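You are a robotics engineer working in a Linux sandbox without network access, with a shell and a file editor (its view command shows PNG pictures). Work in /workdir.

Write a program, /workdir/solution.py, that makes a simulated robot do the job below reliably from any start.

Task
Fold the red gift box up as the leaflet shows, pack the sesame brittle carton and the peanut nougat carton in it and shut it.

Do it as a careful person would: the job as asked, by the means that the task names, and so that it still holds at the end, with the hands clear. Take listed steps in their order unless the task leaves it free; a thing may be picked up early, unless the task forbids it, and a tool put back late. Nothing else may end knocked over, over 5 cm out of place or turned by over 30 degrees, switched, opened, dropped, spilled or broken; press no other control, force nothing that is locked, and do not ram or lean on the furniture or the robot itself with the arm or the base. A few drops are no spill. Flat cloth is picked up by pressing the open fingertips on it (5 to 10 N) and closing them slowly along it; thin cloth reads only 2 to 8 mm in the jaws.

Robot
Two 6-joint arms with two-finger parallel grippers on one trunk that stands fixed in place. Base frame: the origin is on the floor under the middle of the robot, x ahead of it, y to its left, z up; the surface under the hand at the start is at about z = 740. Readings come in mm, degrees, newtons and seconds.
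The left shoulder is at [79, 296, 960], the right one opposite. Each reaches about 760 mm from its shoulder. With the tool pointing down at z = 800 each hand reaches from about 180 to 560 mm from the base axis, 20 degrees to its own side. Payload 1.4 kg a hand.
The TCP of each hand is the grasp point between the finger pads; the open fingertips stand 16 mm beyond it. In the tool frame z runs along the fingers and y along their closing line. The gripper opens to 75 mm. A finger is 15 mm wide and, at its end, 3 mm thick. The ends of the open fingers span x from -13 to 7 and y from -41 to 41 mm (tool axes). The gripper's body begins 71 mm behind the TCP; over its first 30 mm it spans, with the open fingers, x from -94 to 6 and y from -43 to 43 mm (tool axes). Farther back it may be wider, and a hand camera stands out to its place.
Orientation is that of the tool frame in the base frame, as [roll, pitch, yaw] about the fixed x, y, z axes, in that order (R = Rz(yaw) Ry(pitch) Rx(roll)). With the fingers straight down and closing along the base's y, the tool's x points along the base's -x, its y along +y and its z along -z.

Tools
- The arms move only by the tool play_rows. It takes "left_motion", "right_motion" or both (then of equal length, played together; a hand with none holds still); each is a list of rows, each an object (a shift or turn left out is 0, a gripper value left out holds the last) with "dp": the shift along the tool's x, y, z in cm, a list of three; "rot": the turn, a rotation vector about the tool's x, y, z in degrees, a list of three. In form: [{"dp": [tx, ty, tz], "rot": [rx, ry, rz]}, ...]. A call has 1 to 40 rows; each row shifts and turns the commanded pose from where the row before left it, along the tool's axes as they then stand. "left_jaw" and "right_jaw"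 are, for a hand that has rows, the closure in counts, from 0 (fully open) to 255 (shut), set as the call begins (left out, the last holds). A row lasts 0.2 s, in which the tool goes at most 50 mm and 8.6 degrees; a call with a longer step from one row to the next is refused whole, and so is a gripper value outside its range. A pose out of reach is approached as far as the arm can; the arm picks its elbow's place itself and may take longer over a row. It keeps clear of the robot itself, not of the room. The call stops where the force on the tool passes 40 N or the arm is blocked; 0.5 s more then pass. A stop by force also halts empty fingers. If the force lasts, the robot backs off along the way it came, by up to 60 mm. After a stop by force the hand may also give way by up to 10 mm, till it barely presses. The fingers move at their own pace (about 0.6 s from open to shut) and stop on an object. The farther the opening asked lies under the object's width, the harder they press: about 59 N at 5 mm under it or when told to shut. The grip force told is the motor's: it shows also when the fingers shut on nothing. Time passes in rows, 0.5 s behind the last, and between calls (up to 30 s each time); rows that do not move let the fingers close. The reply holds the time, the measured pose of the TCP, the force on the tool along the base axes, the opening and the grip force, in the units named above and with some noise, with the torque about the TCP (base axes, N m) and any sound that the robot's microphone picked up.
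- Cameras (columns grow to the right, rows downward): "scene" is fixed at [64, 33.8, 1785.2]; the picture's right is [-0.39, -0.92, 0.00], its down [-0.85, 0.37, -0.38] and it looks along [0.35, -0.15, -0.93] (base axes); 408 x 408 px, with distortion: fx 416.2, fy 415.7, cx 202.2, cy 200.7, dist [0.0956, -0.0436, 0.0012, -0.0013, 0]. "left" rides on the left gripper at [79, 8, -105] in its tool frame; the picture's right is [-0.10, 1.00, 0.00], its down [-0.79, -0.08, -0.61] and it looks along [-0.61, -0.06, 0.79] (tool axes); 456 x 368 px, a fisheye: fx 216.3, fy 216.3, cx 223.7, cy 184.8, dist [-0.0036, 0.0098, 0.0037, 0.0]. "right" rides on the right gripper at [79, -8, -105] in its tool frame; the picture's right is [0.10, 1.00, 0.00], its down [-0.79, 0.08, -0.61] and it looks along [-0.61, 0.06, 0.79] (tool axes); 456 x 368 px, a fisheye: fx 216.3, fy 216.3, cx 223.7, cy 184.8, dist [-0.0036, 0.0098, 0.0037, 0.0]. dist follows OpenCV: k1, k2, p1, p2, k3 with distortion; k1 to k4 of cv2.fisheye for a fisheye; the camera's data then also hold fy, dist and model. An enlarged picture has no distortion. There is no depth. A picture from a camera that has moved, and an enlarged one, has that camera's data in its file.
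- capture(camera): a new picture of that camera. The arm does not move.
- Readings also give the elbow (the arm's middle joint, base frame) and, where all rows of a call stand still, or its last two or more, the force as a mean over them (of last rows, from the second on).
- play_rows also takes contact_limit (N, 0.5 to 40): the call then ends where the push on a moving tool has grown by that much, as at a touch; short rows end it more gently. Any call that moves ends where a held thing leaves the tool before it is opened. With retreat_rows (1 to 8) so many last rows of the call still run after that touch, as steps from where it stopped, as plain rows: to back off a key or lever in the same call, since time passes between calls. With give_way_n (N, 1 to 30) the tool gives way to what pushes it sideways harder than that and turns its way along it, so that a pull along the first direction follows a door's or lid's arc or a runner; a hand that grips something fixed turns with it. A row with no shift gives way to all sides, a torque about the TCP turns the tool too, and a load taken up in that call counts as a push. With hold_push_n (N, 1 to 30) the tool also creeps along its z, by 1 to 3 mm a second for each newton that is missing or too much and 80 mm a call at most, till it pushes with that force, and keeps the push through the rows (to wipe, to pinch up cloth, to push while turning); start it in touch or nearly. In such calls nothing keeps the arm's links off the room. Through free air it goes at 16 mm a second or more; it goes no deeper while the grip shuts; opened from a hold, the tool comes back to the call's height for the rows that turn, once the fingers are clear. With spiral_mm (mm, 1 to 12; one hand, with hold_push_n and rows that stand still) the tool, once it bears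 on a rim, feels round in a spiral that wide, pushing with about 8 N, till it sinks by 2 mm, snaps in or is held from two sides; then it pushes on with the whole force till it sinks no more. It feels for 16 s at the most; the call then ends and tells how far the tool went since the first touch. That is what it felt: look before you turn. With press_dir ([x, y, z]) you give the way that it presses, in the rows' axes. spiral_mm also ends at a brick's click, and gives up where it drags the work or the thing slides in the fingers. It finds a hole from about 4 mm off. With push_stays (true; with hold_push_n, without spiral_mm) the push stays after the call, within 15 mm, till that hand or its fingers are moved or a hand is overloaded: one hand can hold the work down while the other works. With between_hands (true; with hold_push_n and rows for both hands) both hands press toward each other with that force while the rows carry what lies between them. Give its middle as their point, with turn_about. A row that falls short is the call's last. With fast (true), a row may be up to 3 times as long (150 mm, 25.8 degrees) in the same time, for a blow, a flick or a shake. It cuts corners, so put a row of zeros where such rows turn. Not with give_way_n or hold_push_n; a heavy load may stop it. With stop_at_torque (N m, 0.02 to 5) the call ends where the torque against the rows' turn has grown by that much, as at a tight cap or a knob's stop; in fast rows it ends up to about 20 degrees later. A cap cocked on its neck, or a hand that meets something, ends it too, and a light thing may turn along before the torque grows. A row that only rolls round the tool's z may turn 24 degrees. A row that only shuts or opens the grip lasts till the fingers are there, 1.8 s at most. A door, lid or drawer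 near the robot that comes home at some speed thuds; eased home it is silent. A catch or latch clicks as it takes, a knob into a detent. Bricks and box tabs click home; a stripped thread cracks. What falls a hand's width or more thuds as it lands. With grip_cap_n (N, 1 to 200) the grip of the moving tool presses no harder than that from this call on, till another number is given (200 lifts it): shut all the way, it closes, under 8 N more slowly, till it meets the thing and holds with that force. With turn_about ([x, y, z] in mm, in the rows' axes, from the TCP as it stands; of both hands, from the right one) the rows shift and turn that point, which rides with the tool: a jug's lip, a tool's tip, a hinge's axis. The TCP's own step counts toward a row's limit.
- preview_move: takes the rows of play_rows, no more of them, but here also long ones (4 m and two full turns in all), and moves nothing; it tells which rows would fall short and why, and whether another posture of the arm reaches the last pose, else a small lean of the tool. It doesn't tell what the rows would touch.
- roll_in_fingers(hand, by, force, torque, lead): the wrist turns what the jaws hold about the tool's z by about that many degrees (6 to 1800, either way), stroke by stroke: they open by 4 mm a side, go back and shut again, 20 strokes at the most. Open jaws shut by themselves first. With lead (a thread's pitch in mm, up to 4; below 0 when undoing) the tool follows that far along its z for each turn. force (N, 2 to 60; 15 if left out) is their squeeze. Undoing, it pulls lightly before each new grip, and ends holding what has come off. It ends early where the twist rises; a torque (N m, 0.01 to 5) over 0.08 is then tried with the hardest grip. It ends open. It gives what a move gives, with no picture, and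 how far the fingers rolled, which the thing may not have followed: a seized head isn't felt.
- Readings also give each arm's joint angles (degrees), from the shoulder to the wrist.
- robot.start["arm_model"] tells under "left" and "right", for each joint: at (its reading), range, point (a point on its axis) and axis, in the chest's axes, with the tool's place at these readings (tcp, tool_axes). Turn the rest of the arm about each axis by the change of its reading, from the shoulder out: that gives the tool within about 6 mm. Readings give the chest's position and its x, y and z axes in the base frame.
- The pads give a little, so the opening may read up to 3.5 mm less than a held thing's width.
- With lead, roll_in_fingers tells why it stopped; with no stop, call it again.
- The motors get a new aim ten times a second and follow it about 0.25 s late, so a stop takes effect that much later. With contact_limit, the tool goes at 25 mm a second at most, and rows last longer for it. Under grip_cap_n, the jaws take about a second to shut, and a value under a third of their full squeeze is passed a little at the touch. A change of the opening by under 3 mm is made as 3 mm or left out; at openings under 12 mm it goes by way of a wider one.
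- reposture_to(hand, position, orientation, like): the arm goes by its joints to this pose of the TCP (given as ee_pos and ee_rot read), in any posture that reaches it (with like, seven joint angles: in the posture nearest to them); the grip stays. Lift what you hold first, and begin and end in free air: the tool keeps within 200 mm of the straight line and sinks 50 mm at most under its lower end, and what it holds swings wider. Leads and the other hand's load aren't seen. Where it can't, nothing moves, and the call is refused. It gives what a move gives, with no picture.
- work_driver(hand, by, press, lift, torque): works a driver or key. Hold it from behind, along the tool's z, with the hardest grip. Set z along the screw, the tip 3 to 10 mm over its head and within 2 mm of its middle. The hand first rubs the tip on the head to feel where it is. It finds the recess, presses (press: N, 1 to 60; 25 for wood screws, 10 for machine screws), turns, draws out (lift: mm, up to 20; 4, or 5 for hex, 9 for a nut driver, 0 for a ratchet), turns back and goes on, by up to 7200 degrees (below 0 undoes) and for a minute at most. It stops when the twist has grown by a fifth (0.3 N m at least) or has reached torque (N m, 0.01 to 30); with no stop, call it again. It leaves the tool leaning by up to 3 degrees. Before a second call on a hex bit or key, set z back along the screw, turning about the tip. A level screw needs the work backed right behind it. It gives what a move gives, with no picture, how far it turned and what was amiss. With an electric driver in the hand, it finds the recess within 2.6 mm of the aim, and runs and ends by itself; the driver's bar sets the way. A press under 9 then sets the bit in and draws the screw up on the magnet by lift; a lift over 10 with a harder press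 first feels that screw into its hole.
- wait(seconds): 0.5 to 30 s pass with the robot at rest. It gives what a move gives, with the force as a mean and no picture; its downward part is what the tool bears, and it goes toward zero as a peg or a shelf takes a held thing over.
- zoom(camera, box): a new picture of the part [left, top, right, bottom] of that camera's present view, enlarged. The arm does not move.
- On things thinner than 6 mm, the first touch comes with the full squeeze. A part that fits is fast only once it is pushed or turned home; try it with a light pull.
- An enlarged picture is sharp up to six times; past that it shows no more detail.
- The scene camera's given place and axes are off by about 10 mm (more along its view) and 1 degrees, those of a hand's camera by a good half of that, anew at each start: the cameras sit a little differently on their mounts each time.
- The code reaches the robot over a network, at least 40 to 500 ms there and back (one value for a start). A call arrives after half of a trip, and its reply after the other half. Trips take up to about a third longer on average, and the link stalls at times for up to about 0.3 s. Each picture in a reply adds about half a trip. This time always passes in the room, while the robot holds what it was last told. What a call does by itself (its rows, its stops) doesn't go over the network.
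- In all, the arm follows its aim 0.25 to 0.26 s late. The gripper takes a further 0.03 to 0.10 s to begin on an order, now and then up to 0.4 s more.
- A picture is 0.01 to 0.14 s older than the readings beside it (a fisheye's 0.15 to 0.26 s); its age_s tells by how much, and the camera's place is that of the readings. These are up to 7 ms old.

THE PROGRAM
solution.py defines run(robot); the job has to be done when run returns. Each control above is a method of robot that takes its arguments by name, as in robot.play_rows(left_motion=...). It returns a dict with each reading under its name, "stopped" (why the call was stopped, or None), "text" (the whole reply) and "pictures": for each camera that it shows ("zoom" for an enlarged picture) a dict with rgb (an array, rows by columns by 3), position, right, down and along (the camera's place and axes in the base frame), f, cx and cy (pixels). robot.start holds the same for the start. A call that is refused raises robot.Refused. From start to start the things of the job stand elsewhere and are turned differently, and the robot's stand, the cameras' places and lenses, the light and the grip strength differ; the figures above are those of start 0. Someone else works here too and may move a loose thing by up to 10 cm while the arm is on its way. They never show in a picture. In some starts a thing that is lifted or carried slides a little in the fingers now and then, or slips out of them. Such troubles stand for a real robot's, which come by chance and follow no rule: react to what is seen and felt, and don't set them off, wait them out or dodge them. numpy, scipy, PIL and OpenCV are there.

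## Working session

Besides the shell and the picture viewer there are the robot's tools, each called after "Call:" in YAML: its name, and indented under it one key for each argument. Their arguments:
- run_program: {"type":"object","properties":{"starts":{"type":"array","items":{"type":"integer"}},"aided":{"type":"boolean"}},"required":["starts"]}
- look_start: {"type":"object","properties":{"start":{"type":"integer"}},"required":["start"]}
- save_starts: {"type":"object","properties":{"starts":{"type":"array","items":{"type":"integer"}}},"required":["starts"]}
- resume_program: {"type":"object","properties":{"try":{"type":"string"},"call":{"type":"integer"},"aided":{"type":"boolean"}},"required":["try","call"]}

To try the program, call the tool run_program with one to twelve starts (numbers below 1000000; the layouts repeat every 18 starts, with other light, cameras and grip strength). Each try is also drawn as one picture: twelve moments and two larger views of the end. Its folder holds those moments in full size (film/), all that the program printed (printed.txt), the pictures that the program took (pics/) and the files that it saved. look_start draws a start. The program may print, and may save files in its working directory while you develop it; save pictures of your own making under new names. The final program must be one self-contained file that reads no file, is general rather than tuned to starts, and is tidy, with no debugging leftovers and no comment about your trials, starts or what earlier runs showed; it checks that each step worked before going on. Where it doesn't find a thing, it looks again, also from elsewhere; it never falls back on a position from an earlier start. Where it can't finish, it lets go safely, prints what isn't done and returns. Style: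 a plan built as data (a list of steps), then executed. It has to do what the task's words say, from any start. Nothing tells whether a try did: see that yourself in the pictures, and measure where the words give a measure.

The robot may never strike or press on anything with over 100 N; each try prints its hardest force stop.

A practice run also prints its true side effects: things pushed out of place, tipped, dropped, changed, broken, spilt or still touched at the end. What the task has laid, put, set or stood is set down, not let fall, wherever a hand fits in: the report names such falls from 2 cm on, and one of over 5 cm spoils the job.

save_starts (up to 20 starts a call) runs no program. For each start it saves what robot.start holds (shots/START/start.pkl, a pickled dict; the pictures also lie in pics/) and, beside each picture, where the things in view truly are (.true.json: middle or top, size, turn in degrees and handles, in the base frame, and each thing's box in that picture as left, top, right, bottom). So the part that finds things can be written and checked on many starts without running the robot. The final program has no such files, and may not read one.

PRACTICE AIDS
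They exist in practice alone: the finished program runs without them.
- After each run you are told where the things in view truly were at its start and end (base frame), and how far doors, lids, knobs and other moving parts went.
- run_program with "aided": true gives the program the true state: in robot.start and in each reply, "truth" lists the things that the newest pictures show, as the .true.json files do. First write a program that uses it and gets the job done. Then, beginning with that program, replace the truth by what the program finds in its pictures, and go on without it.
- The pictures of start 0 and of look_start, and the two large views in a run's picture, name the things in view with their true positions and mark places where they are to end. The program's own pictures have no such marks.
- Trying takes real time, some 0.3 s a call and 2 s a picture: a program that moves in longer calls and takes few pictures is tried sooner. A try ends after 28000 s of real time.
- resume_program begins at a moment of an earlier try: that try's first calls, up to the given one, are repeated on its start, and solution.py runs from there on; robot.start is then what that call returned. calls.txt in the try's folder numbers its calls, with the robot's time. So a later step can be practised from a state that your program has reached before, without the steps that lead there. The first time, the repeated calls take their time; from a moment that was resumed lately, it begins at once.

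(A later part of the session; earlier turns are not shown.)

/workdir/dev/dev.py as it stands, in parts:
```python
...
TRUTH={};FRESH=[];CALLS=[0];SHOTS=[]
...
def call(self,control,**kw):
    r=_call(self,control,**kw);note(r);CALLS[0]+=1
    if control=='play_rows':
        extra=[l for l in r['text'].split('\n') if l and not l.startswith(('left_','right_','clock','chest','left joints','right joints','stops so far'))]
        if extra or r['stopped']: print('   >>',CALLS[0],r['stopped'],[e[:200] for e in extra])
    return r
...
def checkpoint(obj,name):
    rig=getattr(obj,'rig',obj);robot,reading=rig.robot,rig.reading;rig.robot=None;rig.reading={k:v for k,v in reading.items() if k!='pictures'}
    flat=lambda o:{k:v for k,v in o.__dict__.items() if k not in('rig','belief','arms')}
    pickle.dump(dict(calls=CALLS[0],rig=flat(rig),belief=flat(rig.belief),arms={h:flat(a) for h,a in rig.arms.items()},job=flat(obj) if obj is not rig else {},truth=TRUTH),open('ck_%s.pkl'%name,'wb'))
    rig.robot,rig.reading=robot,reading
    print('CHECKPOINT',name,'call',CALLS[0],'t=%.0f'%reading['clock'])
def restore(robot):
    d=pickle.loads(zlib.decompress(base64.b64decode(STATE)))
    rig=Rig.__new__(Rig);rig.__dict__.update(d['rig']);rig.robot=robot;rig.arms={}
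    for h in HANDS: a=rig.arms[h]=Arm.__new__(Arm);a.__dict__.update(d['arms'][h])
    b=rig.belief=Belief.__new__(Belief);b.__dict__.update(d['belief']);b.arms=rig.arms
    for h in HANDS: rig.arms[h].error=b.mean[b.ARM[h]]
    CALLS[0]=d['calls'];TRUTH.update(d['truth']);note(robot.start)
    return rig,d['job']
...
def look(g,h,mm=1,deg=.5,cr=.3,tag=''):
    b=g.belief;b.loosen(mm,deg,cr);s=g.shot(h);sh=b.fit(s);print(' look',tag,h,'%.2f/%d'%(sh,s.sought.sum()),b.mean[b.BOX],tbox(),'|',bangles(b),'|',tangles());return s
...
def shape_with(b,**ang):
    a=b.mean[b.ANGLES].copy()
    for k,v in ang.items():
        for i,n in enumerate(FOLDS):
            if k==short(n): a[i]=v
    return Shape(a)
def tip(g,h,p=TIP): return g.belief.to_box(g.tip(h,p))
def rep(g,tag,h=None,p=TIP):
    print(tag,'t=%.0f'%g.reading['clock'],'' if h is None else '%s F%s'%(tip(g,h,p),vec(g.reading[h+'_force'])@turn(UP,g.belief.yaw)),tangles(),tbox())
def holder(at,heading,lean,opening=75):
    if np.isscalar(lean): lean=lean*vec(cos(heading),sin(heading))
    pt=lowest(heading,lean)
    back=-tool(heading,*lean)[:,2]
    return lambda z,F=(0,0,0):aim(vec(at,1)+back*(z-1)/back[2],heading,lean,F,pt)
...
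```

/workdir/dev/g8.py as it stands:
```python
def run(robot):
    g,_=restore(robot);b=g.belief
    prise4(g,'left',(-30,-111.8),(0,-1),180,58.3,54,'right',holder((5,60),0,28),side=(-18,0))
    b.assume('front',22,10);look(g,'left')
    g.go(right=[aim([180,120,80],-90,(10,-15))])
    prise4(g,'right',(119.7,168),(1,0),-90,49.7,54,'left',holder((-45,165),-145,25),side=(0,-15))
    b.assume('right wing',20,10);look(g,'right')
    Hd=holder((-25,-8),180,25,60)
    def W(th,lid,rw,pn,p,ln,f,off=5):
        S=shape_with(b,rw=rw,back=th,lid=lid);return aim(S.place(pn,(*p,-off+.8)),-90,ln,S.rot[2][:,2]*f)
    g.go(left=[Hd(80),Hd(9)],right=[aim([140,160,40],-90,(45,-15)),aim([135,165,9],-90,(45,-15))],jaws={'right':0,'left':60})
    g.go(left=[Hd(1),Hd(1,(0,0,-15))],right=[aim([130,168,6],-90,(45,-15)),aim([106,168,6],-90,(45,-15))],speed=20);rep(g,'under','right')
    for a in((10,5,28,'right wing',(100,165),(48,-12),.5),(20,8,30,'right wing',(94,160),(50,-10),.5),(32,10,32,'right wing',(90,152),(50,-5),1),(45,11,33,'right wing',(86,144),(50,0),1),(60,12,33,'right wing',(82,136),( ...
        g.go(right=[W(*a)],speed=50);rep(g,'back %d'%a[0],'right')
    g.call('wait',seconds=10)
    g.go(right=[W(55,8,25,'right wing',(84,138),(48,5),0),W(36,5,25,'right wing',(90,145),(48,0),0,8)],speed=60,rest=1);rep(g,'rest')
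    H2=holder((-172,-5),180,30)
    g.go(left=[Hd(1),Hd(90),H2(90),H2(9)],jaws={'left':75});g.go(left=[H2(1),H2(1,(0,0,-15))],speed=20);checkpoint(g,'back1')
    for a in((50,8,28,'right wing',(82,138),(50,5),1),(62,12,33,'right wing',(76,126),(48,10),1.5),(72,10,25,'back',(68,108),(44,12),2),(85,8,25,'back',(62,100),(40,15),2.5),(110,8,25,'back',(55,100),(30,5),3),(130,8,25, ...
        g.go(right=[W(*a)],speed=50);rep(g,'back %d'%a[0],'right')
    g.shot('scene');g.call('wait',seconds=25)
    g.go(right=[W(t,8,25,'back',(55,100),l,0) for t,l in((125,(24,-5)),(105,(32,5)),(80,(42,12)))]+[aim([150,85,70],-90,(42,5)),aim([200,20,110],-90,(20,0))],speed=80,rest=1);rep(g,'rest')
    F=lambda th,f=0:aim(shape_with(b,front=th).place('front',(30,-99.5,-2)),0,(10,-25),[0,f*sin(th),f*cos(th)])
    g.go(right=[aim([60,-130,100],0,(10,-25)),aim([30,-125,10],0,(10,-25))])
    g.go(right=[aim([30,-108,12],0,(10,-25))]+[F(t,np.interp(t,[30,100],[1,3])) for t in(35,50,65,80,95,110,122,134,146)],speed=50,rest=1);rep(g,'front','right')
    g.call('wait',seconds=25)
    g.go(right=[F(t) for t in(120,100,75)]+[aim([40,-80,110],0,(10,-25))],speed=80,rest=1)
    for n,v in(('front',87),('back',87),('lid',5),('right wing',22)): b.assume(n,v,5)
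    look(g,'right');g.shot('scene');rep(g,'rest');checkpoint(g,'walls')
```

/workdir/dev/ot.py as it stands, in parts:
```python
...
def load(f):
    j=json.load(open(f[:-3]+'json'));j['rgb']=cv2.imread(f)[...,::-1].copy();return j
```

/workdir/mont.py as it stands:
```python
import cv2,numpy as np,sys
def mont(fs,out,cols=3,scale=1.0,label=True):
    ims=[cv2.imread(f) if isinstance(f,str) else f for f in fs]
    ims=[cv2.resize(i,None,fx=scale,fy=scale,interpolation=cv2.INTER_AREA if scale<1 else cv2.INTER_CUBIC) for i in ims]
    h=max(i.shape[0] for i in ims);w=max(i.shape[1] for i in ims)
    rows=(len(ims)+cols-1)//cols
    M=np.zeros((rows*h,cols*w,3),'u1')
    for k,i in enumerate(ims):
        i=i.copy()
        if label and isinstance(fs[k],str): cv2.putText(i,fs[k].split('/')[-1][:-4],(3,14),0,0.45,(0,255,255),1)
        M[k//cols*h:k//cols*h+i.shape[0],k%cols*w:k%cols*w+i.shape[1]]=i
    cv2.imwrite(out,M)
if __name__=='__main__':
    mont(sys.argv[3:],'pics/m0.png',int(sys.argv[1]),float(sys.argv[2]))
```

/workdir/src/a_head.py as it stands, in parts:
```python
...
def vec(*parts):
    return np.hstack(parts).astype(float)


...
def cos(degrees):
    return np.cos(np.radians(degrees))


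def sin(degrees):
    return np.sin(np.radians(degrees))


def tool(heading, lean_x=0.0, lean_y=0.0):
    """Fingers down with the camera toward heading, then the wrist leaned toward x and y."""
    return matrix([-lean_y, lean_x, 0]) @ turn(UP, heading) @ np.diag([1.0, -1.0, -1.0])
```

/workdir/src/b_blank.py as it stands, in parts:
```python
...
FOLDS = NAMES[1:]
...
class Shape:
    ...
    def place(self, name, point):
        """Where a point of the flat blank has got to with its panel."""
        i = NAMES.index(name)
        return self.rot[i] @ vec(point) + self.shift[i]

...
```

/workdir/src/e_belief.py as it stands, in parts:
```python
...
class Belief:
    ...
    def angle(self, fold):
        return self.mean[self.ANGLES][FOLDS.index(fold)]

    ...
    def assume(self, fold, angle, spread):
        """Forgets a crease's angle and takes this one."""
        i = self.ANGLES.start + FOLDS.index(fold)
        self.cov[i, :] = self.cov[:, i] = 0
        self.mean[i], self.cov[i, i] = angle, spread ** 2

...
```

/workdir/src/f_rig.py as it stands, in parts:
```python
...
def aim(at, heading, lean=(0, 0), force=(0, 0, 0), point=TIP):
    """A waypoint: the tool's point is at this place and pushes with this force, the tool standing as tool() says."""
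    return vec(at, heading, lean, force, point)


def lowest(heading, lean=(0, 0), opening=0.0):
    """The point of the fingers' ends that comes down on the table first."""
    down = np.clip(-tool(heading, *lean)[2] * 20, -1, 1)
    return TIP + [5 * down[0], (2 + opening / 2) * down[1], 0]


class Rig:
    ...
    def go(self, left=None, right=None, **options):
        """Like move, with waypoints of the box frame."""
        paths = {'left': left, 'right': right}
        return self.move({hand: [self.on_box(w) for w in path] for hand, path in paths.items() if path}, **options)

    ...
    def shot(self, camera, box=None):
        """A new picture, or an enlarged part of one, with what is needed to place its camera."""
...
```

```bash
cd /workdir; cat dev/ot.py dev/clear.py dev/plan.py build.py; cat runs/032*/printed.txt | tail -50; ls runs | tail -5
```

```text
import glob,json,pickle,sys,time
sys.path.insert(0,'/workdir')
from mont import mont
exec(''.join(open(f).read() for f in sorted(glob.glob('/workdir/src/[a-y]_*.py'))))
np.set_printoptions(precision=2,suppress=True,linewidth=200)
def load(f):
    j=json.load(open(f[:-3]+'json'));j['rgb']=cv2.imread(f)[...,::-1].copy();return j
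from scipy.spatial import cKDTree
def _seg(a,b,gap=7):
    a,b=vec(a),vec(b);return np.linspace(a,b,max(2,int(np.linalg.norm(b-a)/gap)+1))
_PROF=[(6.5,-62),(6.5,16),(-4,16),(-14,2),(-30,-18),(-48,-34),(-65,-43),(-90,-50),(-94,-62)]
_FP=np.vstack([_seg(a,b,5) for a,b in zip(_PROF[:-1],_PROF[1:])]+[_seg((-20,-10),(-20,-60)),_seg((-50,-40),(-50,-60))])
_FT=np.interp(-_FP[:,1],[-16,0,15,35,55,70],[3,5.5,8,15,23,24])
_PLATE=np.vstack([_seg((x,-43,z),(x,43,z),10) for x in(-94,-60,-25,7) for z in(-62,-95)]+[_seg((-94,y,z),(7,y,z),10) for y in(-43,43) for z in(-62,-95)])
def cloud(arm,q,opening,hand):
    p,R,P,Z=arm.true_chain(q);parts={}
    f=np.vstack([np.c_[_FP[:,0],s*(opening/2+t),_FP[:,1]] for s in(-1,1) for t in(0*_FT,_FT)])
    parts['tip']=(f[f[:,2]>-10]@R.T+p,0);parts['finger']=(f[f[:,2]<=-10]@R.T+p,0);parts['plate']=(_PLATE@R.T+p,0)
    parts['body']=(_seg((-44,0,-110),(-44,0,-190),12)@R.T+p,29);parts['stalk']=(_seg((-10,0,-123),(70,0,-121),8)@R.T+p,5)
    parts['cam']=(vec(85,8 if hand=='left' else -8,-121)[None]@R.T+p,20)
    c=p+R@vec(-44,0,-166);d=unit(P[4]-c);up=unit(P[3]-c+d*25)
    parts['j5']=(np.array([c+d*50+up*5,c+d*64+up*5]),38);parts['j4']=(P[3][None],42);parts['fore']=(_seg(P[3]+unit(P[2]-P[3])*40,P[2],20),42)
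    return parts
def hand_gap(A,B):
    best=(1e9,)
    for n,(P,r) in A.items():
        for m,(Q,s) in B.items():
            d=np.sqrt(((P[:,None]-Q[None])**2).sum(-1).min())-r-s
            if d<best[0]: best=(d,n,m)
    return best
def box_gaps(parts,b,shape=None,lim=12):
    shape=shape or b.shape;out={}
    for n,(P,r) in parts.items():
        X=b.to_box(P)
        if n!='tip' and X[:,2].min()-r<lim: out[n,'table']=X[:,2].min()-r
        for name,O,R,t in zip(NAMES,OUTLINES,shape.rot,shape.shift):
            if abs(R[2,2]-1)<1e-3 and abs(t[2])<1: continue
            x=(X-t)@R;E=np.roll(O,-1,0)-O;N=unit(np.c_[E[:,1],-E[:,0]])
            side=np.maximum(0,(x[:,:2]@N.T-(O*N).sum(1)).max(1));d=np.hypot(side,x[:,2]-.8).min()-r-.8
            if d<lim: out[n,name]=d
    return out
exec(open('/workdir/dev/ot.py').read());exec(open('/workdir/dev/clear.py').read())
np.set_printoptions(precision=0,suppress=True,linewidth=200)
class Fake: start=pickle.load(open('/workdir/shots/14/start.pkl','rb'))
g=Rig(Fake);b=g.belief
for h in HANDS: g.arms[h].error[:]=0
def setbox(x=365,y=0,yaw=-90,**ang):
    b.mean[b.BOX]=x,y,yaw;b.mean[b.ANGLES]=0
    for k,v in ang.items():
        for n in FOLDS:
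            if k==(''.join(w[0] for w in n.split()) if ' ' in n else n): b.mean[b.ANGLES][FOLDS.index(n)]=v
def chk(tag='',left=None,right=None,lo=0,ro=0,lim=10):
    C={};D={};s=tag
    for h,w,o in(('left',left,lo),('right',right,ro)):
        if w is None: continue
        q=g.posture(h,g.on_box(w))
        if q is None: s+=' | %s UNREACH'%h[0];continue
        C[h]=cloud(g.arms[h],q,o,h)
        W=g.on_box(w);p,rot,P,Z=g.arms[h].chain(q);q2=q+np.cross(Z,p+rot@W[9:]-P)@W[6:9]/STIFFNESS;D[h]=cloud(g.arms[h],q2,o,h)
        if W[6:9].any(): s+=' | cmd room %.0f dev %.0f'%(g.arms[h].room(q2),np.linalg.norm(g.arms[h].chain(q2)[0]-p))
        s+=' | %s room %.0f(J%d) '%(h[0],g.arms[h].room(q),1+np.argmin(np.minimum(q-g.arms[h].limits[:,0],g.arms[h].limits[:,1]-q)))+' '.join('%s/%s=%.0f'%(k[0],k[1].replace(' ','_'),v) for k,v in box_gaps(C[h],b,lim=lim).items())
    if len(C)==2: s+=' | gap %.0f %s-%s'%hand_gap(C['left'],C['right'])
    if len(C)==2: s+=' cmd %.0f %s-%s'%min(hand_gap(D['left'],D['right']),hand_gap(C['left'],D['right']),hand_gap(D['left'],C['right']))
    print(s)
def gaps(h,w,op=0,ignore=(),other=None):
    q=g.posture(h,g.on_box(w))
    if q is None: return {('unreach',''):-50}
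    C=cloud(g.arms[h],q,op,h);G=box_gaps(C,b,lim=40)
    G={k:v for k,v in G.items() if not(k[0]=='tip' and k[1] in ignore) and k not in ignore}
    for k in G:
        if k[0]=='tip': G[k]+=6
        if k[0]=='finger': G[k]+=3
    G['room','']=(g.arms[h].room(q)-8)*1.5
    if other is not None: d=hand_gap(C,other);G['other',d[1]+'-'+d[2]]=d[0]-8
    return G
def best(h,states,op=0,ignore=(),other=None,start=None,n=120,cxs=(290,395),seed=0):
    """states: list of (angles, function(heading,lean)->waypoint)"""
    rng=np.random.default_rng(seed)
    def score(o,stop=-1e9):
        worst=(1e9,)
        for cx in cxs:
            for i,(ang,f) in enumerate(states):
                setbox(cx,**ang);oc=None
                if other: oh='left' if h=='right' else 'right';oc=cloud(g.arms[oh],g.posture(oh,g.on_box(other[0])),other[1],oh)
                G=gaps(h,f(o[0],o[1:]),op,ignore,oc);k=min(G,key=G.get);worst=min(worst,(G[k],i,k,cx))
                if worst[0]<stop: return worst
        return worst
    out=[]
    for o in start:
        o=vec(o);s=score(o)
        for k in range(n):
            t=np.round(o+rng.normal(size=3)*[20,10,10]*(1-.8*k/n));u=score(t,s[0])
            if u[0]>s[0]: o,s=t,u
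        print('  ',h,o,'%.1f'%s[0],s[1:])
import sys,glob,base64,zlib
# build.py EXPERIMENT [checkpoint.pkl]
s=''.join(open(f).read() for f in sorted(glob.glob('/workdir/src/[a-y]_*.py')))
if sys.argv[1]=='final': s+=open('/workdir/src/z_run.py').read()
else:
    s+=open('/workdir/dev/dev.py').read()
    s+='STATE=%r\n'%(base64.b64encode(zlib.compress(open(sys.argv[2],'rb').read())) if len(sys.argv)>2 else None)
    s+=open('/workdir/dev/%s.py'%sys.argv[1]).read()
compile(s,'solution.py','exec');open('/workdir/solution.py','w').write(s)
engaged t=63 [ -30.1 -104.8   -0.7] F[ -1.8 -11.3   2.4]  ([396.0, 0.0, 741.0], -88.0, 0)
 at 54 t=65 [-32.9 -86.4  41.2] F[-0.2 -4.  -1.5] front=50.7 ([396.0, 0.0, 741.0], -88.0, 0)
 rest t=71  front=22.7 ([396.0, 0.0, 741.0], -88.0, 0)
 look  left 0.99/121 [395.1  -1.2 -88.4] ([396.0, 0.0, 741.0], -88.0, 0) | front=22.2(1.3) | front=22.7
engaged t=84 [113.3 163.6   0.8] F[11.3 -4.9  4.6]  ([396.0, 0.0, 741.0], -88.0, 0)
 at 54 t=87 [108.  163.7  24.3] F[ 8.2 -4.1  2.5] rw=28.7 ([396.0, 0.0, 741.0], -88.0, 0)
 rest t=92  rw=9.1 ([395.0, 0.0, 741.0], -88.0, 0)
 look  right 0.99/111 [395.7  -0.5 -88.3] ([395.0, 0.0, 741.0], -88.0, 0) | front=22.0(1.2) rw=9.1(1.0) | rw=9.1
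under t=98 [114.4 168.4   4. ] F[2.6 0.1 2.6] front=22.7 rw=10.7 ([396.0, 0.0, 741.0], -88.0, 0)
back 10 t=100 [106.4 166.6  30.9] F[ 1.9  0.  -2.1] front=22.7 back=1.9 lid=1.1 rw=37.5 ([396.0, 0.0, 741.0], -88.0, 0)
back 20 t=101 [ 97.2 150.5  47.5] F[ 0.9  2.8 -0.4] front=22.7 back=6.1 lid=4.4 rw=52.0 ([396.0, 0.0, 741.0], -88.0, 0)
back 32 t=103 [ 87.8 125.6  64. ] F[-0.7 -0.4 -1.3] front=22.7 rw=22.6 ([396.0, 0.0, 741.0], -88.0, 0)
back 45 t=104 [ 84.9 105.   70.6] F[ 0.8  0.4 -0.8] front=22.7 rw=22.6 ([396.0, 0.0, 741.0], -88.0, 0)
back 60 t=105 [80.  81.8 76.3] F[ 0.1 -2.8 -0.7] front=22.7 rw=22.6 ([396.0, 0.0, 741.0], -88.0, 0)
back 74 t=106 [78.5 61.4 76.1] F[ 0.9 -6.1  0.5] front=22.7 rw=22.6 ([396.0, 0.0, 741.0], -88.0, 0)
rest t=119  front=22.6 rw=22.5 ([396.0, 0.0, 741.0], -88.0, 0)
CHECKPOINT back1 call 62 t=128
back 50 t=129 [ 81.  103.2  69.4] F[0.1 4.9 0.1] rw=22.5 ([399.0, -1.0, 741.0], -88.0, 0)
back 62 t=130 [75.6 80.4 69.5] F[0.6 2.6 0.2] rw=22.5 ([399.0, -1.0, 741.0], -88.0, 0)
back 72 t=131 [65.9 65.3 53. ] F[0.1 1.1 0.2] rw=22.5 ([399.0, -1.0, 741.0], -88.0, 0)
back 85 t=132 [61.1 48.6 47.2] F[ 0.7 -8.4 -0.1] rw=22.5 ([399.0, -1.0, 741.0], -88.0, 0)
back 110 t=134 [56.7 22.5 39.9] F[-1.1  6.4 -1.4] front=19.9 ([399.0, -1.0, 741.0], -88.0, 0)
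back 130 t=135 [60.7  6.4 28.8] F[-1.   3.1 -1.5] front=19.9 ([399.0, -1.0, 741.0], -88.0, 0)
back 146 t=136 [62.3 -2.  19.2] F[-0.8  4.2 -1.8] front=19.9 ([399.0, -1.0, 741.0], -88.0, 0)
rest t=167  front=19.9 ([400.0, -1.0, 741.0], -88.0, 0)
front t=176 [ 32.5 -14.9  29.2] F[ 2.2 -3.8  2.5] front=140.9 lfe=-2.2 rfe=-2.2 ([403.0, -1.0, 741.0], -87.0, 0)
 look  right 0.07/184 [395.7  -0.5 -88.3] ([403.0, -1.0, 741.0], -87.0, 0) | front=87.0(5.0) back=87.0(5.0) lid=5.0(5.0) rw=22.0(5.0) | front=84.7 lfe=-0.9 rfe=-0.9
rest t=204  front=84.7 lfe=-0.9 rfe=-0.9 ([403.0, -1.0, 741.0], -87.0, 0)
CHECKPOINT walls call 78 t=204
028_start14
029_start14
030_start14
031_start14
032_start14
```

```bash
cd /workdir; python3 -c "
import json
t=json.load(open('shots/14/pics/000_scene.true.json'))
t=t if isinstance(t,list) else t.get('things',t)
for x in t[:6]: print(x)
print([x['name'] for x in t])
"; ls pics | head -50
```

```text
{'name': 'red gift box', 'centre': [423.0, 9.0, 741.0], 'size': [156.0, 107.0, 2.0], 'yaw': -83.0, 'tilt': 0, 'foot_top_z': [740.0, 742.0], 'box': [183, 194, 230, 241]}
{'name': 'sesame brittle carton', 'centre': [407.0, 272.0, 749.0], 'size': [112.0, 40.0, 18.0], 'yaw': 161.0, 'tilt': 0, 'foot_top_z': [740.0, 758.0], 'box': [185, 287, 243, 323]}
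{'name': 'red gift box inside', 'top': [427.0, 9.0, 742.0], 'size': [117.0, 81.0], 'yaw': -83.0}
{'name': 'peanut nougat carton', 'centre': [515.0, 231.0, 749.0], 'size': [112.0, 40.0, 18.0], 'yaw': -90.0, 'tilt': 0, 'foot_top_z': [740.0, 758.0], 'box': [151, 264, 175, 314]}
{'name': 'price ticket', 'centre': [436.0, -440.0, 768.0], 'size': [48.0, 2.0, 40.0], 'yaw': -90.0, 'tilt': 3, 'foot_top_z': [748.0, 788.0]}
{'name': 'ticket rest', 'centre': [435.0, -440.0, 749.0], 'size': [72.0, 44.0, 18.0], 'yaw': -90.0, 'tilt': 0, 'foot_top_z': [740.0, 758.0], 'box': [196, 116, 209, 130]}
['red gift box', 'sesame brittle carton', 'red gift box inside', 'peanut nougat carton', 'price ticket', 'ticket rest', 'catch cup', 'wheel housing', 'red gift box left inner wall', 'red gift box left wall top', 'red gift box left front ear', 'red gift box left outer wall', 'green lead', 'dispenser stand', 'red gift box left back ear', 'red gift box front wall']
m0.png
m1.png
rect0.png
```

```bash
cd /workdir; cat > dev/h1.py <<'EOF'
def prise5(g,h,fold,edge,out,heading,radius,side,start=0,N=10,D=4,top=54):
    b=g.belief;out=vec(out,0);edge=vec(edge,0);side=vec(side)
    pt=lowest(heading,side+7*out[:2]);pt[1]=15*np.sign(tool(heading)[:,1]@out)
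    W=lambda r,z,f=0,up=0:aim(edge+out*r+[0,0,z],heading,side+7*out[:2],-f*out+[0,0,up],pt)
    s=radius*sin(start);r0=radius*(cos(start)-1)-s*sin(7)
    g.go(**{h:[W(r0+3,9),W(r0+3,0),W(r0+3,-.5,0,-D),W(r0-1,-.5,N,-D),W(r0-1,-.5,N,-D/2)]},speed=22);rep(g,'engaged',h,pt)
    A=lambda th,n,a:W(radius*(cos(th)-1)-s*sin(7),radius*sin(th)-s,n*cos(a),2-n*sin(a))
    th=start
    for k in range(5):
        to=min(top+4,th+20)
        g.go(**{h:[A(t,N,max(th,t-8)) for t in np.linspace(th,to,4)[1:]]},speed=40)
        p=tip(g,h,pt);th=np.degrees(np.arcsin(np.clip((p[2]+s)/radius,0,1)));rep(g,' to %.0f est %.0f'%(to,th),h,pt)
        if th>top-8: break
    g.go(**{h:[A(th,0,0),W(8,radius*sin(th)),W(8,60)]},speed=70,rest=1);g.shot(h);rep(g,' rest')
    return W
def truthset(g):
    g.shot('scene');b=g.belief
    for n in FOLDS:
        if n in FRESH: b.assume(n,TRUTH[n]['now'],1.5)
def run(robot):
    g,_=restore(robot);b=g.belief
    Hd=holder((5,60),0,28)
    g.go(left=[aim([-30,-100,50],180,(-18,-7))],right=[Hd(60),Hd(9)],jaws={'left':30,'right':75},rest=1);look(g,'left')
    g.go(right=[Hd(1),Hd(1,(0,0,-20)),Hd(1,(0,-3,-20))],speed=20)
    prise5(g,'left','front',(-30,-111.8),(0,-1),180,58.3,(-18,0))
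    g.go(right=[Hd(1),Hd(80)]);truthset(g);look(g,'left')
    g.go(right=[aim([180,120,80],-90,(10,-15))])
    Hd=holder((-45,165),-145,25)
    g.go(right=[aim([108,168,50],-90,(7,-15))],left=[Hd(60),Hd(9)],jaws={'left':75,'right':30},rest=1);look(g,'right')
    g.go(left=[Hd(1),Hd(1,(0,0,-20)),Hd(1,(3,0,-20))],speed=20)
    prise5(g,'right','right wing',(119.7,172),(1,0),-90,49.7,(0,-15))
    g.go(left=[Hd(1),Hd(80)]);truthset(g);look(g,'right');checkpoint(g,'wing')
    Hd=holder((-25,-8),180,25,60);w0=b.angle('right wing')
    C=vec(6,5.3,2)
    def E(th,lid,rw,ln,f=.8,off=0):
        S=shape_with(b,rw=rw,back=th,lid=lid);return aim(S.place('right wing',(119.7,172,-off)),-90,ln,S.rot[3][:,2]*f,C)
    g.go(left=[Hd(80),Hd(9)],right=[aim([140,175,40],-90,(45,-15)),aim([135,178,6],-90,(45,-15))],jaws={'right':0,'left':60})
    g.go(left=[Hd(1),Hd(1,(0,0,-15))],right=[aim([125,178,5],-90,(45,-15)),E(0,0,w0,(45,-15),0)],speed=20);rep(g,'under','right',C)
    for a in((6,2,28,(45,-15)),(20,7,30,(46,-12)),(35,10,32,(48,-8)),(50,12,33,(48,-4)),(64,14,33,(48,0)),(76,17,33,(48,0))):
        g.go(right=[E(*a)],speed=50);g.shot('scene');rep(g,'back %d %s'%(a[0],E(*a)[:3]),'right',C)
    g.call('wait',seconds=20)
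    g.go(right=[E(60,10,28,(48,0),0),E(40,6,22,(48,-4),0,6)],speed=60,rest=1);truthset(g);rep(g,'rest')
    H2=holder((-172,-5),180,30)
    g.go(left=[Hd(1),Hd(90),H2(90),H2(9)],jaws={'left':75});g.go(left=[H2(1),H2(1,(0,0,-15))],speed=20);look(g,'right');checkpoint(g,'back1')
EOF
python3 build.py h1 runs/022*/ck_placed.pkl
```

```text
(no output)
```

Call:
resume_program:
  try: "022_start14"
  call: 33
  aided: true

```text
start 14: the program crashed; ended at 97 s after 19 calls; force stops 0; side effects: gift box lid is still touched; picture: runs/033_start14/film.png
truly, at the start (base frame, mm): red gift box middle [423.0, 9.0, 741.0], turned -83.0 degrees; sesame brittle carton middle [407.0, 272.0, 749.0], turned 161.0 degrees; red gift box inside top [427.0, 9.0, 742.0], turned -83.0 degrees; peanut nougat carton middle [515.0, 231.0, 749.0], turned -90.0 degrees; price ticket middle [436.0, -440.0, 768.0], turned -90.0 degrees; ticket rest middle [435.0, -440.0, 749.0], turned -90.0 degrees; catch cup middle [385.0, -549.0, 757.0], turned -82.0 degrees; wheel housing middle [515.0, -540.0, 783.0], turned -96.0 degrees; red gift box left inner wall middle [403.0, 177.0, 741.0], turned to 0.0 degrees (shut 90.0, open 0.0); red gift box left wall top middle [406.0, 147.0, 741.0], turned to 0.0 degrees (shut 90.0, open 0.0); red gift box left front ear middle [331.0, 98.0, 741.0], turned to -0.0 degrees (shut 90.0, open 0.0); red gift box left outer wall middle [410.0, 116.0, 741.0], turned to -0.0 degrees (shut 90.0, open 0.0); green lead middle [422.0, 440.0, 742.0]; dispenser stand middle [483.0, -680.0, 790.0], turned -90.0 degrees; red gift box left back ear middle [491.0, 117.0, 741.0], turned to 0.0 degrees (shut 90.0, open 0.0); red gift box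 front wall middle [342.0, -1.0, 741.0], turned to 0.0 degrees (shut 90.0, open 0.0)
truly, at the end (base frame, mm): red gift box middle [396.0, 1.0, 741.0], turned -89.0 degrees; sesame brittle carton middle [407.0, 272.0, 749.0], turned 161.0 degrees; red gift box inside top [400.0, 1.0, 742.0], turned -89.0 degrees; peanut nougat carton middle [515.0, 231.0, 749.0], turned -90.0 degrees; red gift box lid middle [559.0, 5.0, 741.0], turned to 0.1 degrees (shut 90.0, open 0.0); red gift box left lid wing middle [558.0, 96.0, 741.0], turned to 0.6 degrees (shut 90.0, open 0.0); red gift box right lid wing middle [563.0, -86.0, 746.0], turned to 12.9 degrees (shut 90.0, open 0.0); red gift box tuck flap middle [637.0, 7.0, 741.0], turned to 0.2 degrees (shut 90.0, open 0.0); red gift box back wall middle [478.0, 3.0, 741.0], turned to -0.1 degrees (shut 90.0, open 0.0); red gift box left back ear middle [474.0, 102.0, 741.0], turned to 0.2 degrees (shut 90.0, open 0.0); red gift box right back ear middle [479.0, -97.0, 741.0], turned to 0.2 degrees (shut 90.0, open 0.0); red gift box left outer wall middle [393.0, 108.0, 741.0], turned to 0.0 degrees (shut 90.0, open 0.0); red gift box right outer wall middle [398.0, -107.0, 741.0], turned to 0.1 degrees (shut 90.0, open 0.0); red gift box left wall top middle [392.0, 139.0, 741.0], turned to 0.1 degrees (shut 90.0, open 0.0); red gift box right wall top middle [399.0, -138.0, 741.0], turned to 0.1 degrees (shut 90.0, open 0.0); red gift box right inner wall middle [400.0, -169.0, 741.0], turned to -0.0 degrees (shut 90.0, open 0.0)
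truly, parts that move: red gift box left inner wall turns from 90 (shut) to 0 (open) degrees: 0 at the start, 0 to 0 on the way, 0 at the end; red gift box left wall top turns from 90 (shut) to 0 (open) degrees: 0 at the start, 0 to 0.1 on the way, 0.1 at the end; red gift box left front ear turns from 90 (shut) to 0 (open) degrees: -0 at the start, -0 to -0 on the way, 0 at the end; red gift box left outer wall turns from 90 (shut) to 0 (open) degrees: -0 at the start, -0 to -0 on the way, 0 at the end; red gift box left back ear turns from 90 (shut) to 0 (open) degrees: 0 at the start, 0 to 0.2 on the way, 0.2 at the end; red gift box front wall turns from 90 (shut) to 0 (open) degrees: 0 at the start, 0 to 59.1 on the way, 27.1 at the end; red gift box right outer wall turns from 90 (shut) to 0 (open) degrees: -0 at the start, -0 to 0.1 on the way, 0.1 at the end; red gift box right wall top turns from 90 (shut) to 0 (open) degrees: 0.1 at the start, 0.1 to 0.1 on the way, 0.1 at the end
 look  left 0.99/116 [393.9  -0.9 -88.6] ([394.0, -1.0, 741.0], -88.0, 0) |  | 
engaged t=66 [ -30.8 -104.8   -0.7] F[ -3.  -11.2   1.3]  ([396.0, 0.0, 741.0], -88.0, 0)
 to 20 est 22 t=68 [ -30.7 -100.4   21.8] F[ 0.3 -7.9 -0.4] front=23.1 ([396.0, 0.0, 741.0], -88.0, 0)
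 to 42 est 35 t=69 [-31.2 -94.7  33.3] F[-0.7 -6.8 -0.3] front=36.8 ([396.0, 0.0, 741.0], -88.0, 0)
 to 55 est 46 t=70 [-31.6 -78.5  42.2] F[-3.5 -5.3  3.8] front=59.1 ([396.0, 0.0, 741.0], -88.0, 0)
 rest t=73  front=27.1 ([396.0, 0.0, 741.0], -88.0, 0)
 look  left 0.98/121 [395.2  -0.9 -88.4] ([396.0, 0.0, 741.0], -88.0, 0) | front=27.4(1.1) | front=27.1
 look  right 1.00/99 [396.4  -0.7 -88.6] ([396.0, 0.0, 741.0], -88.0, 0) | front=27.1(1.1) | 
engaged t=94 [113.1 172.1   0.3] F[9.4 0.6 4.3]  ([396.0, 0.0, 741.0], -88.0, 0)
 to 20 est 23 t=96 [109.4 172.4  19.4] F[8.5 1.9 0.1] rw=22.1 ([396.0, 0.0, 741.0], -88.0, 0)
 to 43 est 40 t=97 [ 76.7 164.7  32. ] F[ 5.4 -4.9  1.8] rw=12.9 ([396.0, 1.0, 741.0], -89.0, 0)
Traceback (most recent call last):
  File "solution.py", line 852, in run
    prise5(g,'right','right wing',(119.7,172),(1,0),-90,49.7,(0,-15))
    ~~~~~~^^^^^^^^^^^^^^^^^^^^^^^^^^^^^^^^^^^^^^^^^^^^^^^^^^^^^^^^^^^
  File "solution.py", line 832, in prise5
    g.go(**{h:[A(t,N,max(th,t-8)) for t in np.linspace(th,to,4)[1:]]},speed=40)
    ~~~~^^^^^^^^^^^^^^^^^^^^^^^^^^^^^^^^^^^^^^^^^^^^^^^^^^^^^^^^^^^^^^^^^^^^^^^
  File "solution.py", line 635, in go
    return self.move({hand: [self.on_box(w) for w in path] for hand, path in paths.items() if path}, **options)
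           ~~~~~~~~~^^^^^^^^^^^^^^^^^^^^^^^^^^^^^^^^^^^^^^^^^^^^^^^^^^^^^^^^^^^^^^^^^^^^^^^^^^^^^^^^^^^^^^^^^^^
  File "solution.py", line 617, in move
    rows[hand].append(self.row(hand, plan[k - 1] + t * (plan[k] - plan[k - 1])))
                      ~~~~~~~~^^^^^^^^^^^^^^^^^^^^^^^^^^^^^^^^^^^^^^^^^^^^^^^^^
  File "solution.py", line 591, in row
    raise GiveUp(f'the {hand} hand cannot reach {np.round(waypoint[:6])}')
<run_path>.GiveUp: the right hand cannot reach [571. -93. 782. 181. -15.  -7.]
```

```bash
cd /workdir; python3 - <<'EOF'
s=open('dev/h1.py').read()
i=s.index('def run(robot)')
open('dev/dev.py','a').write('\n'+s[:i])
open('dev/h1.py','w').write('''def run(robot):
    g,_=restore(robot);b=g.belief
    Hd=holder((5,60),0,28)
    g.go(left=[aim([-30,-100,50],180,(-18,-7))],right=[Hd(60),Hd(9)],jaws={'left':30,'right':75},rest=1);look(g,'left')
    g.go(right=[Hd(1),Hd(1,(0,0,-20)),Hd(1,(0,-3,-20))],speed=20)
    prise5(g,'left','front',(-30,-111.8),(0,-1),180,58.3,(-18,0))
    g.go(right=[Hd(1),Hd(80)]);truthset(g);look(g,'left')
    g.go(right=[aim([180,120,80],-90,(10,-15))])
    Hd=holder((-45,165),-145,25)
    g.go(right=[aim([108,166,40],-90,(7,-15))],left=[Hd(60),Hd(9)],jaws={'left':75,'right':30},rest=1);look(g,'right')
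    g.go(left=[Hd(1),Hd(1,(0,0,-20)),Hd(1,(3,0,-20))],speed=20)
    prise5(g,'right','right wing',(119.7,166),(1,0),-90,49.7,(0,-15),top=22)
    g.go(left=[Hd(1),Hd(80)]);truthset(g);look(g,'right');checkpoint(g,'wing')
    Hd=holder((-25,-8),180,25,60);w0=b.angle('right wing')
    C=vec(6,5.3,2)
    def E(th,lid,rw,ln,f=.8,off=0,C=C):
        S=shape_with(b,rw=rw,back=th,lid=lid);return aim(S.place('right wing',(119.7,170,-off)),-90,ln,S.rot[3][:,2]*f,C)
    L=(45,-15);C0=vec(6,3.5,11)
    g.go(left=[Hd(80),Hd(9)],right=[aim([140,172,40],-90,L),aim([135,175,6],-90,L)],jaws={'right':0,'left':60})
    g.go(left=[Hd(1),Hd(1,(0,0,-15))],right=[aim([128,175,3],-90,L,(0,0,-1)),aim([113,175,3],-90,L,(-2,0,-1))],speed=20);rep(g,'under','right',C0)
    g.go(right=[E(0,0,w,L,0,0,C0) for w in(20,32,44,52)],speed=40);g.shot('scene');rep(g,'pump','right',C0)
    g.go(right=[E(0,0,35,L,0,0,C0),aim([128,175,12],-90,L),aim([125,175,5],-90,L),E(0,0,22,L,0)],speed=40,rest=1);g.shot('scene');rep(g,'under','right',C)
    for a in((6,2,28,(45,-15)),(20,7,30,(46,-12)),(35,10,32,(48,-8)),(50,12,33,(48,-4)),(64,14,33,(48,0)),(76,17,33,(48,0))):
        g.go(right=[E(*a)],speed=50);g.shot('scene');rep(g,'back %d %s'%(a[0],E(*a)[:3]),'right',C)
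    g.call('wait',seconds=20)
    g.go(right=[E(60,10,28,(48,0),0),E(40,6,22,(48,-4),0,6)],speed=60,rest=1);truthset(g);rep(g,'rest')
    H2=holder((-172,-5),180,30)
    g.go(left=[Hd(1),Hd(90),H2(90),H2(9)],jaws={'left':75});g.go(left=[H2(1),H2(1,(0,0,-15))],speed=20);look(g,'right');checkpoint(g,'back1')
''')
s=open('dev/dev.py').read()
s=s.replace("g.go(**{h:[A(th,0,0),W(8,radius*sin(th)),W(8,60)]}","g.go(**{h:[A(th,0,0),W(8,radius*sin(th)),W(8,40)]}")
open('dev/dev.py','w').write(s)
EOF
python3 build.py h1 runs/022*/ck_placed.pkl
```

```text
(no output)
```

Call:
resume_program:
  try: "022_start14"
  call: 33
  aided: true

```text
start 14: the program ran to its end; ended at 155 s after 47 calls; force stops 0; side effects: gift box left inner is still touched; picture: runs/034_start14/film.png
truly, at the start (base frame, mm): red gift box middle [423.0, 9.0, 741.0], turned -83.0 degrees; sesame brittle carton middle [407.0, 272.0, 749.0], turned 161.0 degrees; red gift box inside top [427.0, 9.0, 742.0], turned -83.0 degrees; peanut nougat carton middle [515.0, 231.0, 749.0], turned -90.0 degrees; price ticket middle [436.0, -440.0, 768.0], turned -90.0 degrees; ticket rest middle [435.0, -440.0, 749.0], turned -90.0 degrees; catch cup middle [385.0, -549.0, 757.0], turned -82.0 degrees; wheel housing middle [515.0, -540.0, 783.0], turned -96.0 degrees; red gift box left inner wall middle [403.0, 177.0, 741.0], turned to 0.0 degrees (shut 90.0, open 0.0); red gift box left wall top middle [406.0, 147.0, 741.0], turned to 0.0 degrees (shut 90.0, open 0.0); red gift box left front ear middle [331.0, 98.0, 741.0], turned to -0.0 degrees (shut 90.0, open 0.0); red gift box left outer wall middle [410.0, 116.0, 741.0], turned to -0.0 degrees (shut 90.0, open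 0.0); green lead middle [422.0, 440.0, 742.0]; dispenser stand middle [483.0, -680.0, 790.0], turned -90.0 degrees; red gift box left back ear middle [491.0, 117.0, 741.0], turned to 0.0 degrees (shut 90.0, open 0.0); red gift box front wall middle [342.0, -1.0, 741.0], turned to 0.0 degrees (shut 90.0, open 0.0)
truly, at the end (base frame, mm): red gift box middle [394.0, -1.0, 741.0], turned -88.0 degrees; sesame brittle carton middle [407.0, 272.0, 749.0], turned 161.0 degrees; red gift box inside top [398.0, -1.0, 742.0], turned -88.0 degrees; peanut nougat carton middle [515.0, 231.0, 749.0], turned -90.0 degrees; red gift box left inner wall middle [388.0, 169.0, 741.0], turned to 0.3 degrees (shut 90.0, open 0.0); red gift box left wall top middle [389.0, 138.0, 741.0], turned to -0.2 degrees (shut 90.0, open 0.0); red gift box left outer wall middle [390.0, 107.0, 741.0], turned to -0.1 degrees (shut 90.0, open 0.0); red gift box right lid wing middle [563.0, -86.0, 746.0], turned to 13.1 degrees (shut 90.0, open 0.0); red gift box right back ear middle [479.0, -97.0, 741.0], turned to 0.1 degrees (shut 90.0, open 0.0); red gift box left front ear middle [314.0, 96.0, 755.0], turned to 0.0 degrees (shut 90.0, open 0.0); red gift box left back ear middle [471.0, 101.0, 741.0], turned to 0.2 degrees (shut 90.0, open 0.0); red gift box lid middle [558.0, 5.0, 741.0], turned to -0.3 degrees (shut 90.0, open 0.0); red gift box back wall middle [477.0, 2.0, 741.0], turned to 0.1 degrees (shut 90.0, open 0.0); red gift box right wall top middle [399.0, -139.0, 741.0], turned to 0.1 degrees (shut 90.0, open 0.0); red gift box right outer wall middle [398.0, -108.0, 741.0], turned to 0.0 degrees (shut 90.0, open 0.0); red gift box right inner wall middle [400.0, -170.0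, 741.0], turned to -0.0 degrees (shut 90.0, open 0.0)
truly, parts that move: red gift box left inner wall turns from 90 (shut) to 0 (open) degrees: 0 at the start, 0 to 0.3 on the way, 0.3 at the end; red gift box left wall top turns from 90 (shut) to 0 (open) degrees: 0 at the start, -0.2 to 0.1 on the way, -0.2 at the end; red gift box left front ear turns from 90 (shut) to 0 (open) degrees: -0 at the start, -0 to -0 on the way, 0 at the end; red gift box left outer wall turns from 90 (shut) to 0 (open) degrees: -0 at the start, -0.1 to -0 on the way, -0.1 at the end; red gift box left back ear turns from 90 (shut) to 0 (open) degrees: 0 at the start, 0 to 0.2 on the way, 0.2 at the end; red gift box front wall turns from 90 (shut) to 0 (open) degrees: 0 at the start, 0 to 60.4 on the way, 31.4 at the end; red gift box right outer wall turns from 90 (shut) to 0 (open) degrees: -0 at the start, -0 to -0 on the way, 0 at the end; red gift box right wall top turns from 90 (shut) to 0 (open) degrees: 0.1 at the start, 0.1 to 0.1 on the way, 0.1 at the end
 look  left 0.99/115 [393.8  -1.1 -88.6] ([394.0, -1.0, 741.0], -88.0, 0) |  | 
engaged t=66 [ -29.8 -104.2    0.9] F[-1.3 -9.6  1.8] front=1.0 ([396.0, 0.0, 741.0], -88.0, 0)
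 to 20 est 23 t=68 [ -29.9 -100.6   22.3] F[ 0.4 -7.8 -0.7] front=22.8 ([396.0, 0.0, 741.0], -88.0, 0)
 to 43 est 35 t=69 [-30.4 -94.7  33.1] F[-1.  -7.4  1. ] front=35.4 ([396.0, 0.0, 741.0], -88.0, 0)
 to 55 est 47 t=70 [-31.3 -77.1  42.9] F[-0.5 -4.2  1.6] front=60.4 ([396.0, 0.0, 741.0], -88.0, 0)
 rest t=73  front=31.5 ([396.0, 0.0, 741.0], -88.0, 0)
 look  left 0.98/113 [394.9  -1.  -88.4] ([396.0, 0.0, 741.0], -88.0, 0) | front=31.9(1.0) | front=31.5
 look  right 1.00/98 [395.9  -0.6 -88.4] ([396.0, 0.0, 741.0], -88.0, 0) | front=31.6(1.0) | 
engaged t=93 [113.  164.3   1.2] F[7.3 6.2 4.7]  ([396.0, 0.0, 741.0], -88.0, 0)
 to 20 est 24 t=95 [109.2 164.1  20. ] F[ 9.5 -4.8  1.7] rw=23.3 ([396.0, 0.0, 741.0], -88.0, 0)
 rest t=97  rw=8.2 ([396.0, 0.0, 741.0], -88.0, 0)
 look  right 1.00/102 [395.8  -0.2 -88.3] ([395.0, 0.0, 741.0], -88.0, 0) | front=31.7(1.0) rw=8.2(0.9) | rw=8.2
CHECKPOINT wing call 56 t=101
under t=108 [116.8 170.4   7.8] F[ 2.8 -5.5  3.4] front=31.4 rw=8.4 ([396.0, 0.0, 741.0], -88.0, 0)
pump t=110 [110.  168.6  29.2] F[ 2.2  0.6 -2.1] front=31.4 rw=32.6 ([396.0, 0.0, 741.0], -88.0, 0)
under t=113 [118.4 170.4  15.8] F[ 0.9 -7.1  1.6] front=31.4 rw=13.6 ([396.0, 0.0, 741.0], -88.0, 0)
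back 6 [114.3 166.   37.4] t=114 [116.  165.7  33.2] F[ 1.5  2.9 -1. ] front=31.4 back=1.9 lid=0.8 rw=26.3 ([396.0, 0.0, 741.0], -88.0, 0)
back 20 [113.4 149.2  68.7] t=116 [115.7 149.3  63. ] F[ 1.1  0.3 -1.2] front=31.4 back=8.8 lid=5.6 rw=36.1 ([396.0, 0.0, 741.0], -88.0, 0)
back 35 [112.6 124.2  93.6] t=118 [111.9 121.8  92.1] F[ 0.9  7.2 -2. ] front=31.4 rw=13.1 ([396.0, 0.0, 741.0], -88.0, 0)
back 50 [112.1  95.  109.3] t=120 [109.8  90.8 107.4] F[ 0.7  5.9 -0.9] front=31.4 rw=13.1 ([396.0, 0.0, 741.0], -88.0, 0)
back 64 [112.1  65.3 115.6] t=121 [108.9  61.2 112.6] F[ 0.4  5.8 -1.4] front=31.4 ([396.0, 0.0, 741.0], -88.0, 0)
back 76 [112.1  38.1 114.1] t=123 [108.9  34.6 111.2] F[-0.   3.3 -1.5] front=31.4 ([396.0, 0.0, 741.0], -88.0, 0)
rest t=146  front=31.4 rw=13.1 ([396.0, -1.0, 741.0], -88.0, 0)
 look  right 1.00/153 [395.1  -0.7 -87.9] ([394.0, -1.0, 741.0], -88.0, 0) | front=31.4(1.5) rw=13.0(0.8) | rw=13.1
CHECKPOINT back1 call 80 t=155
```

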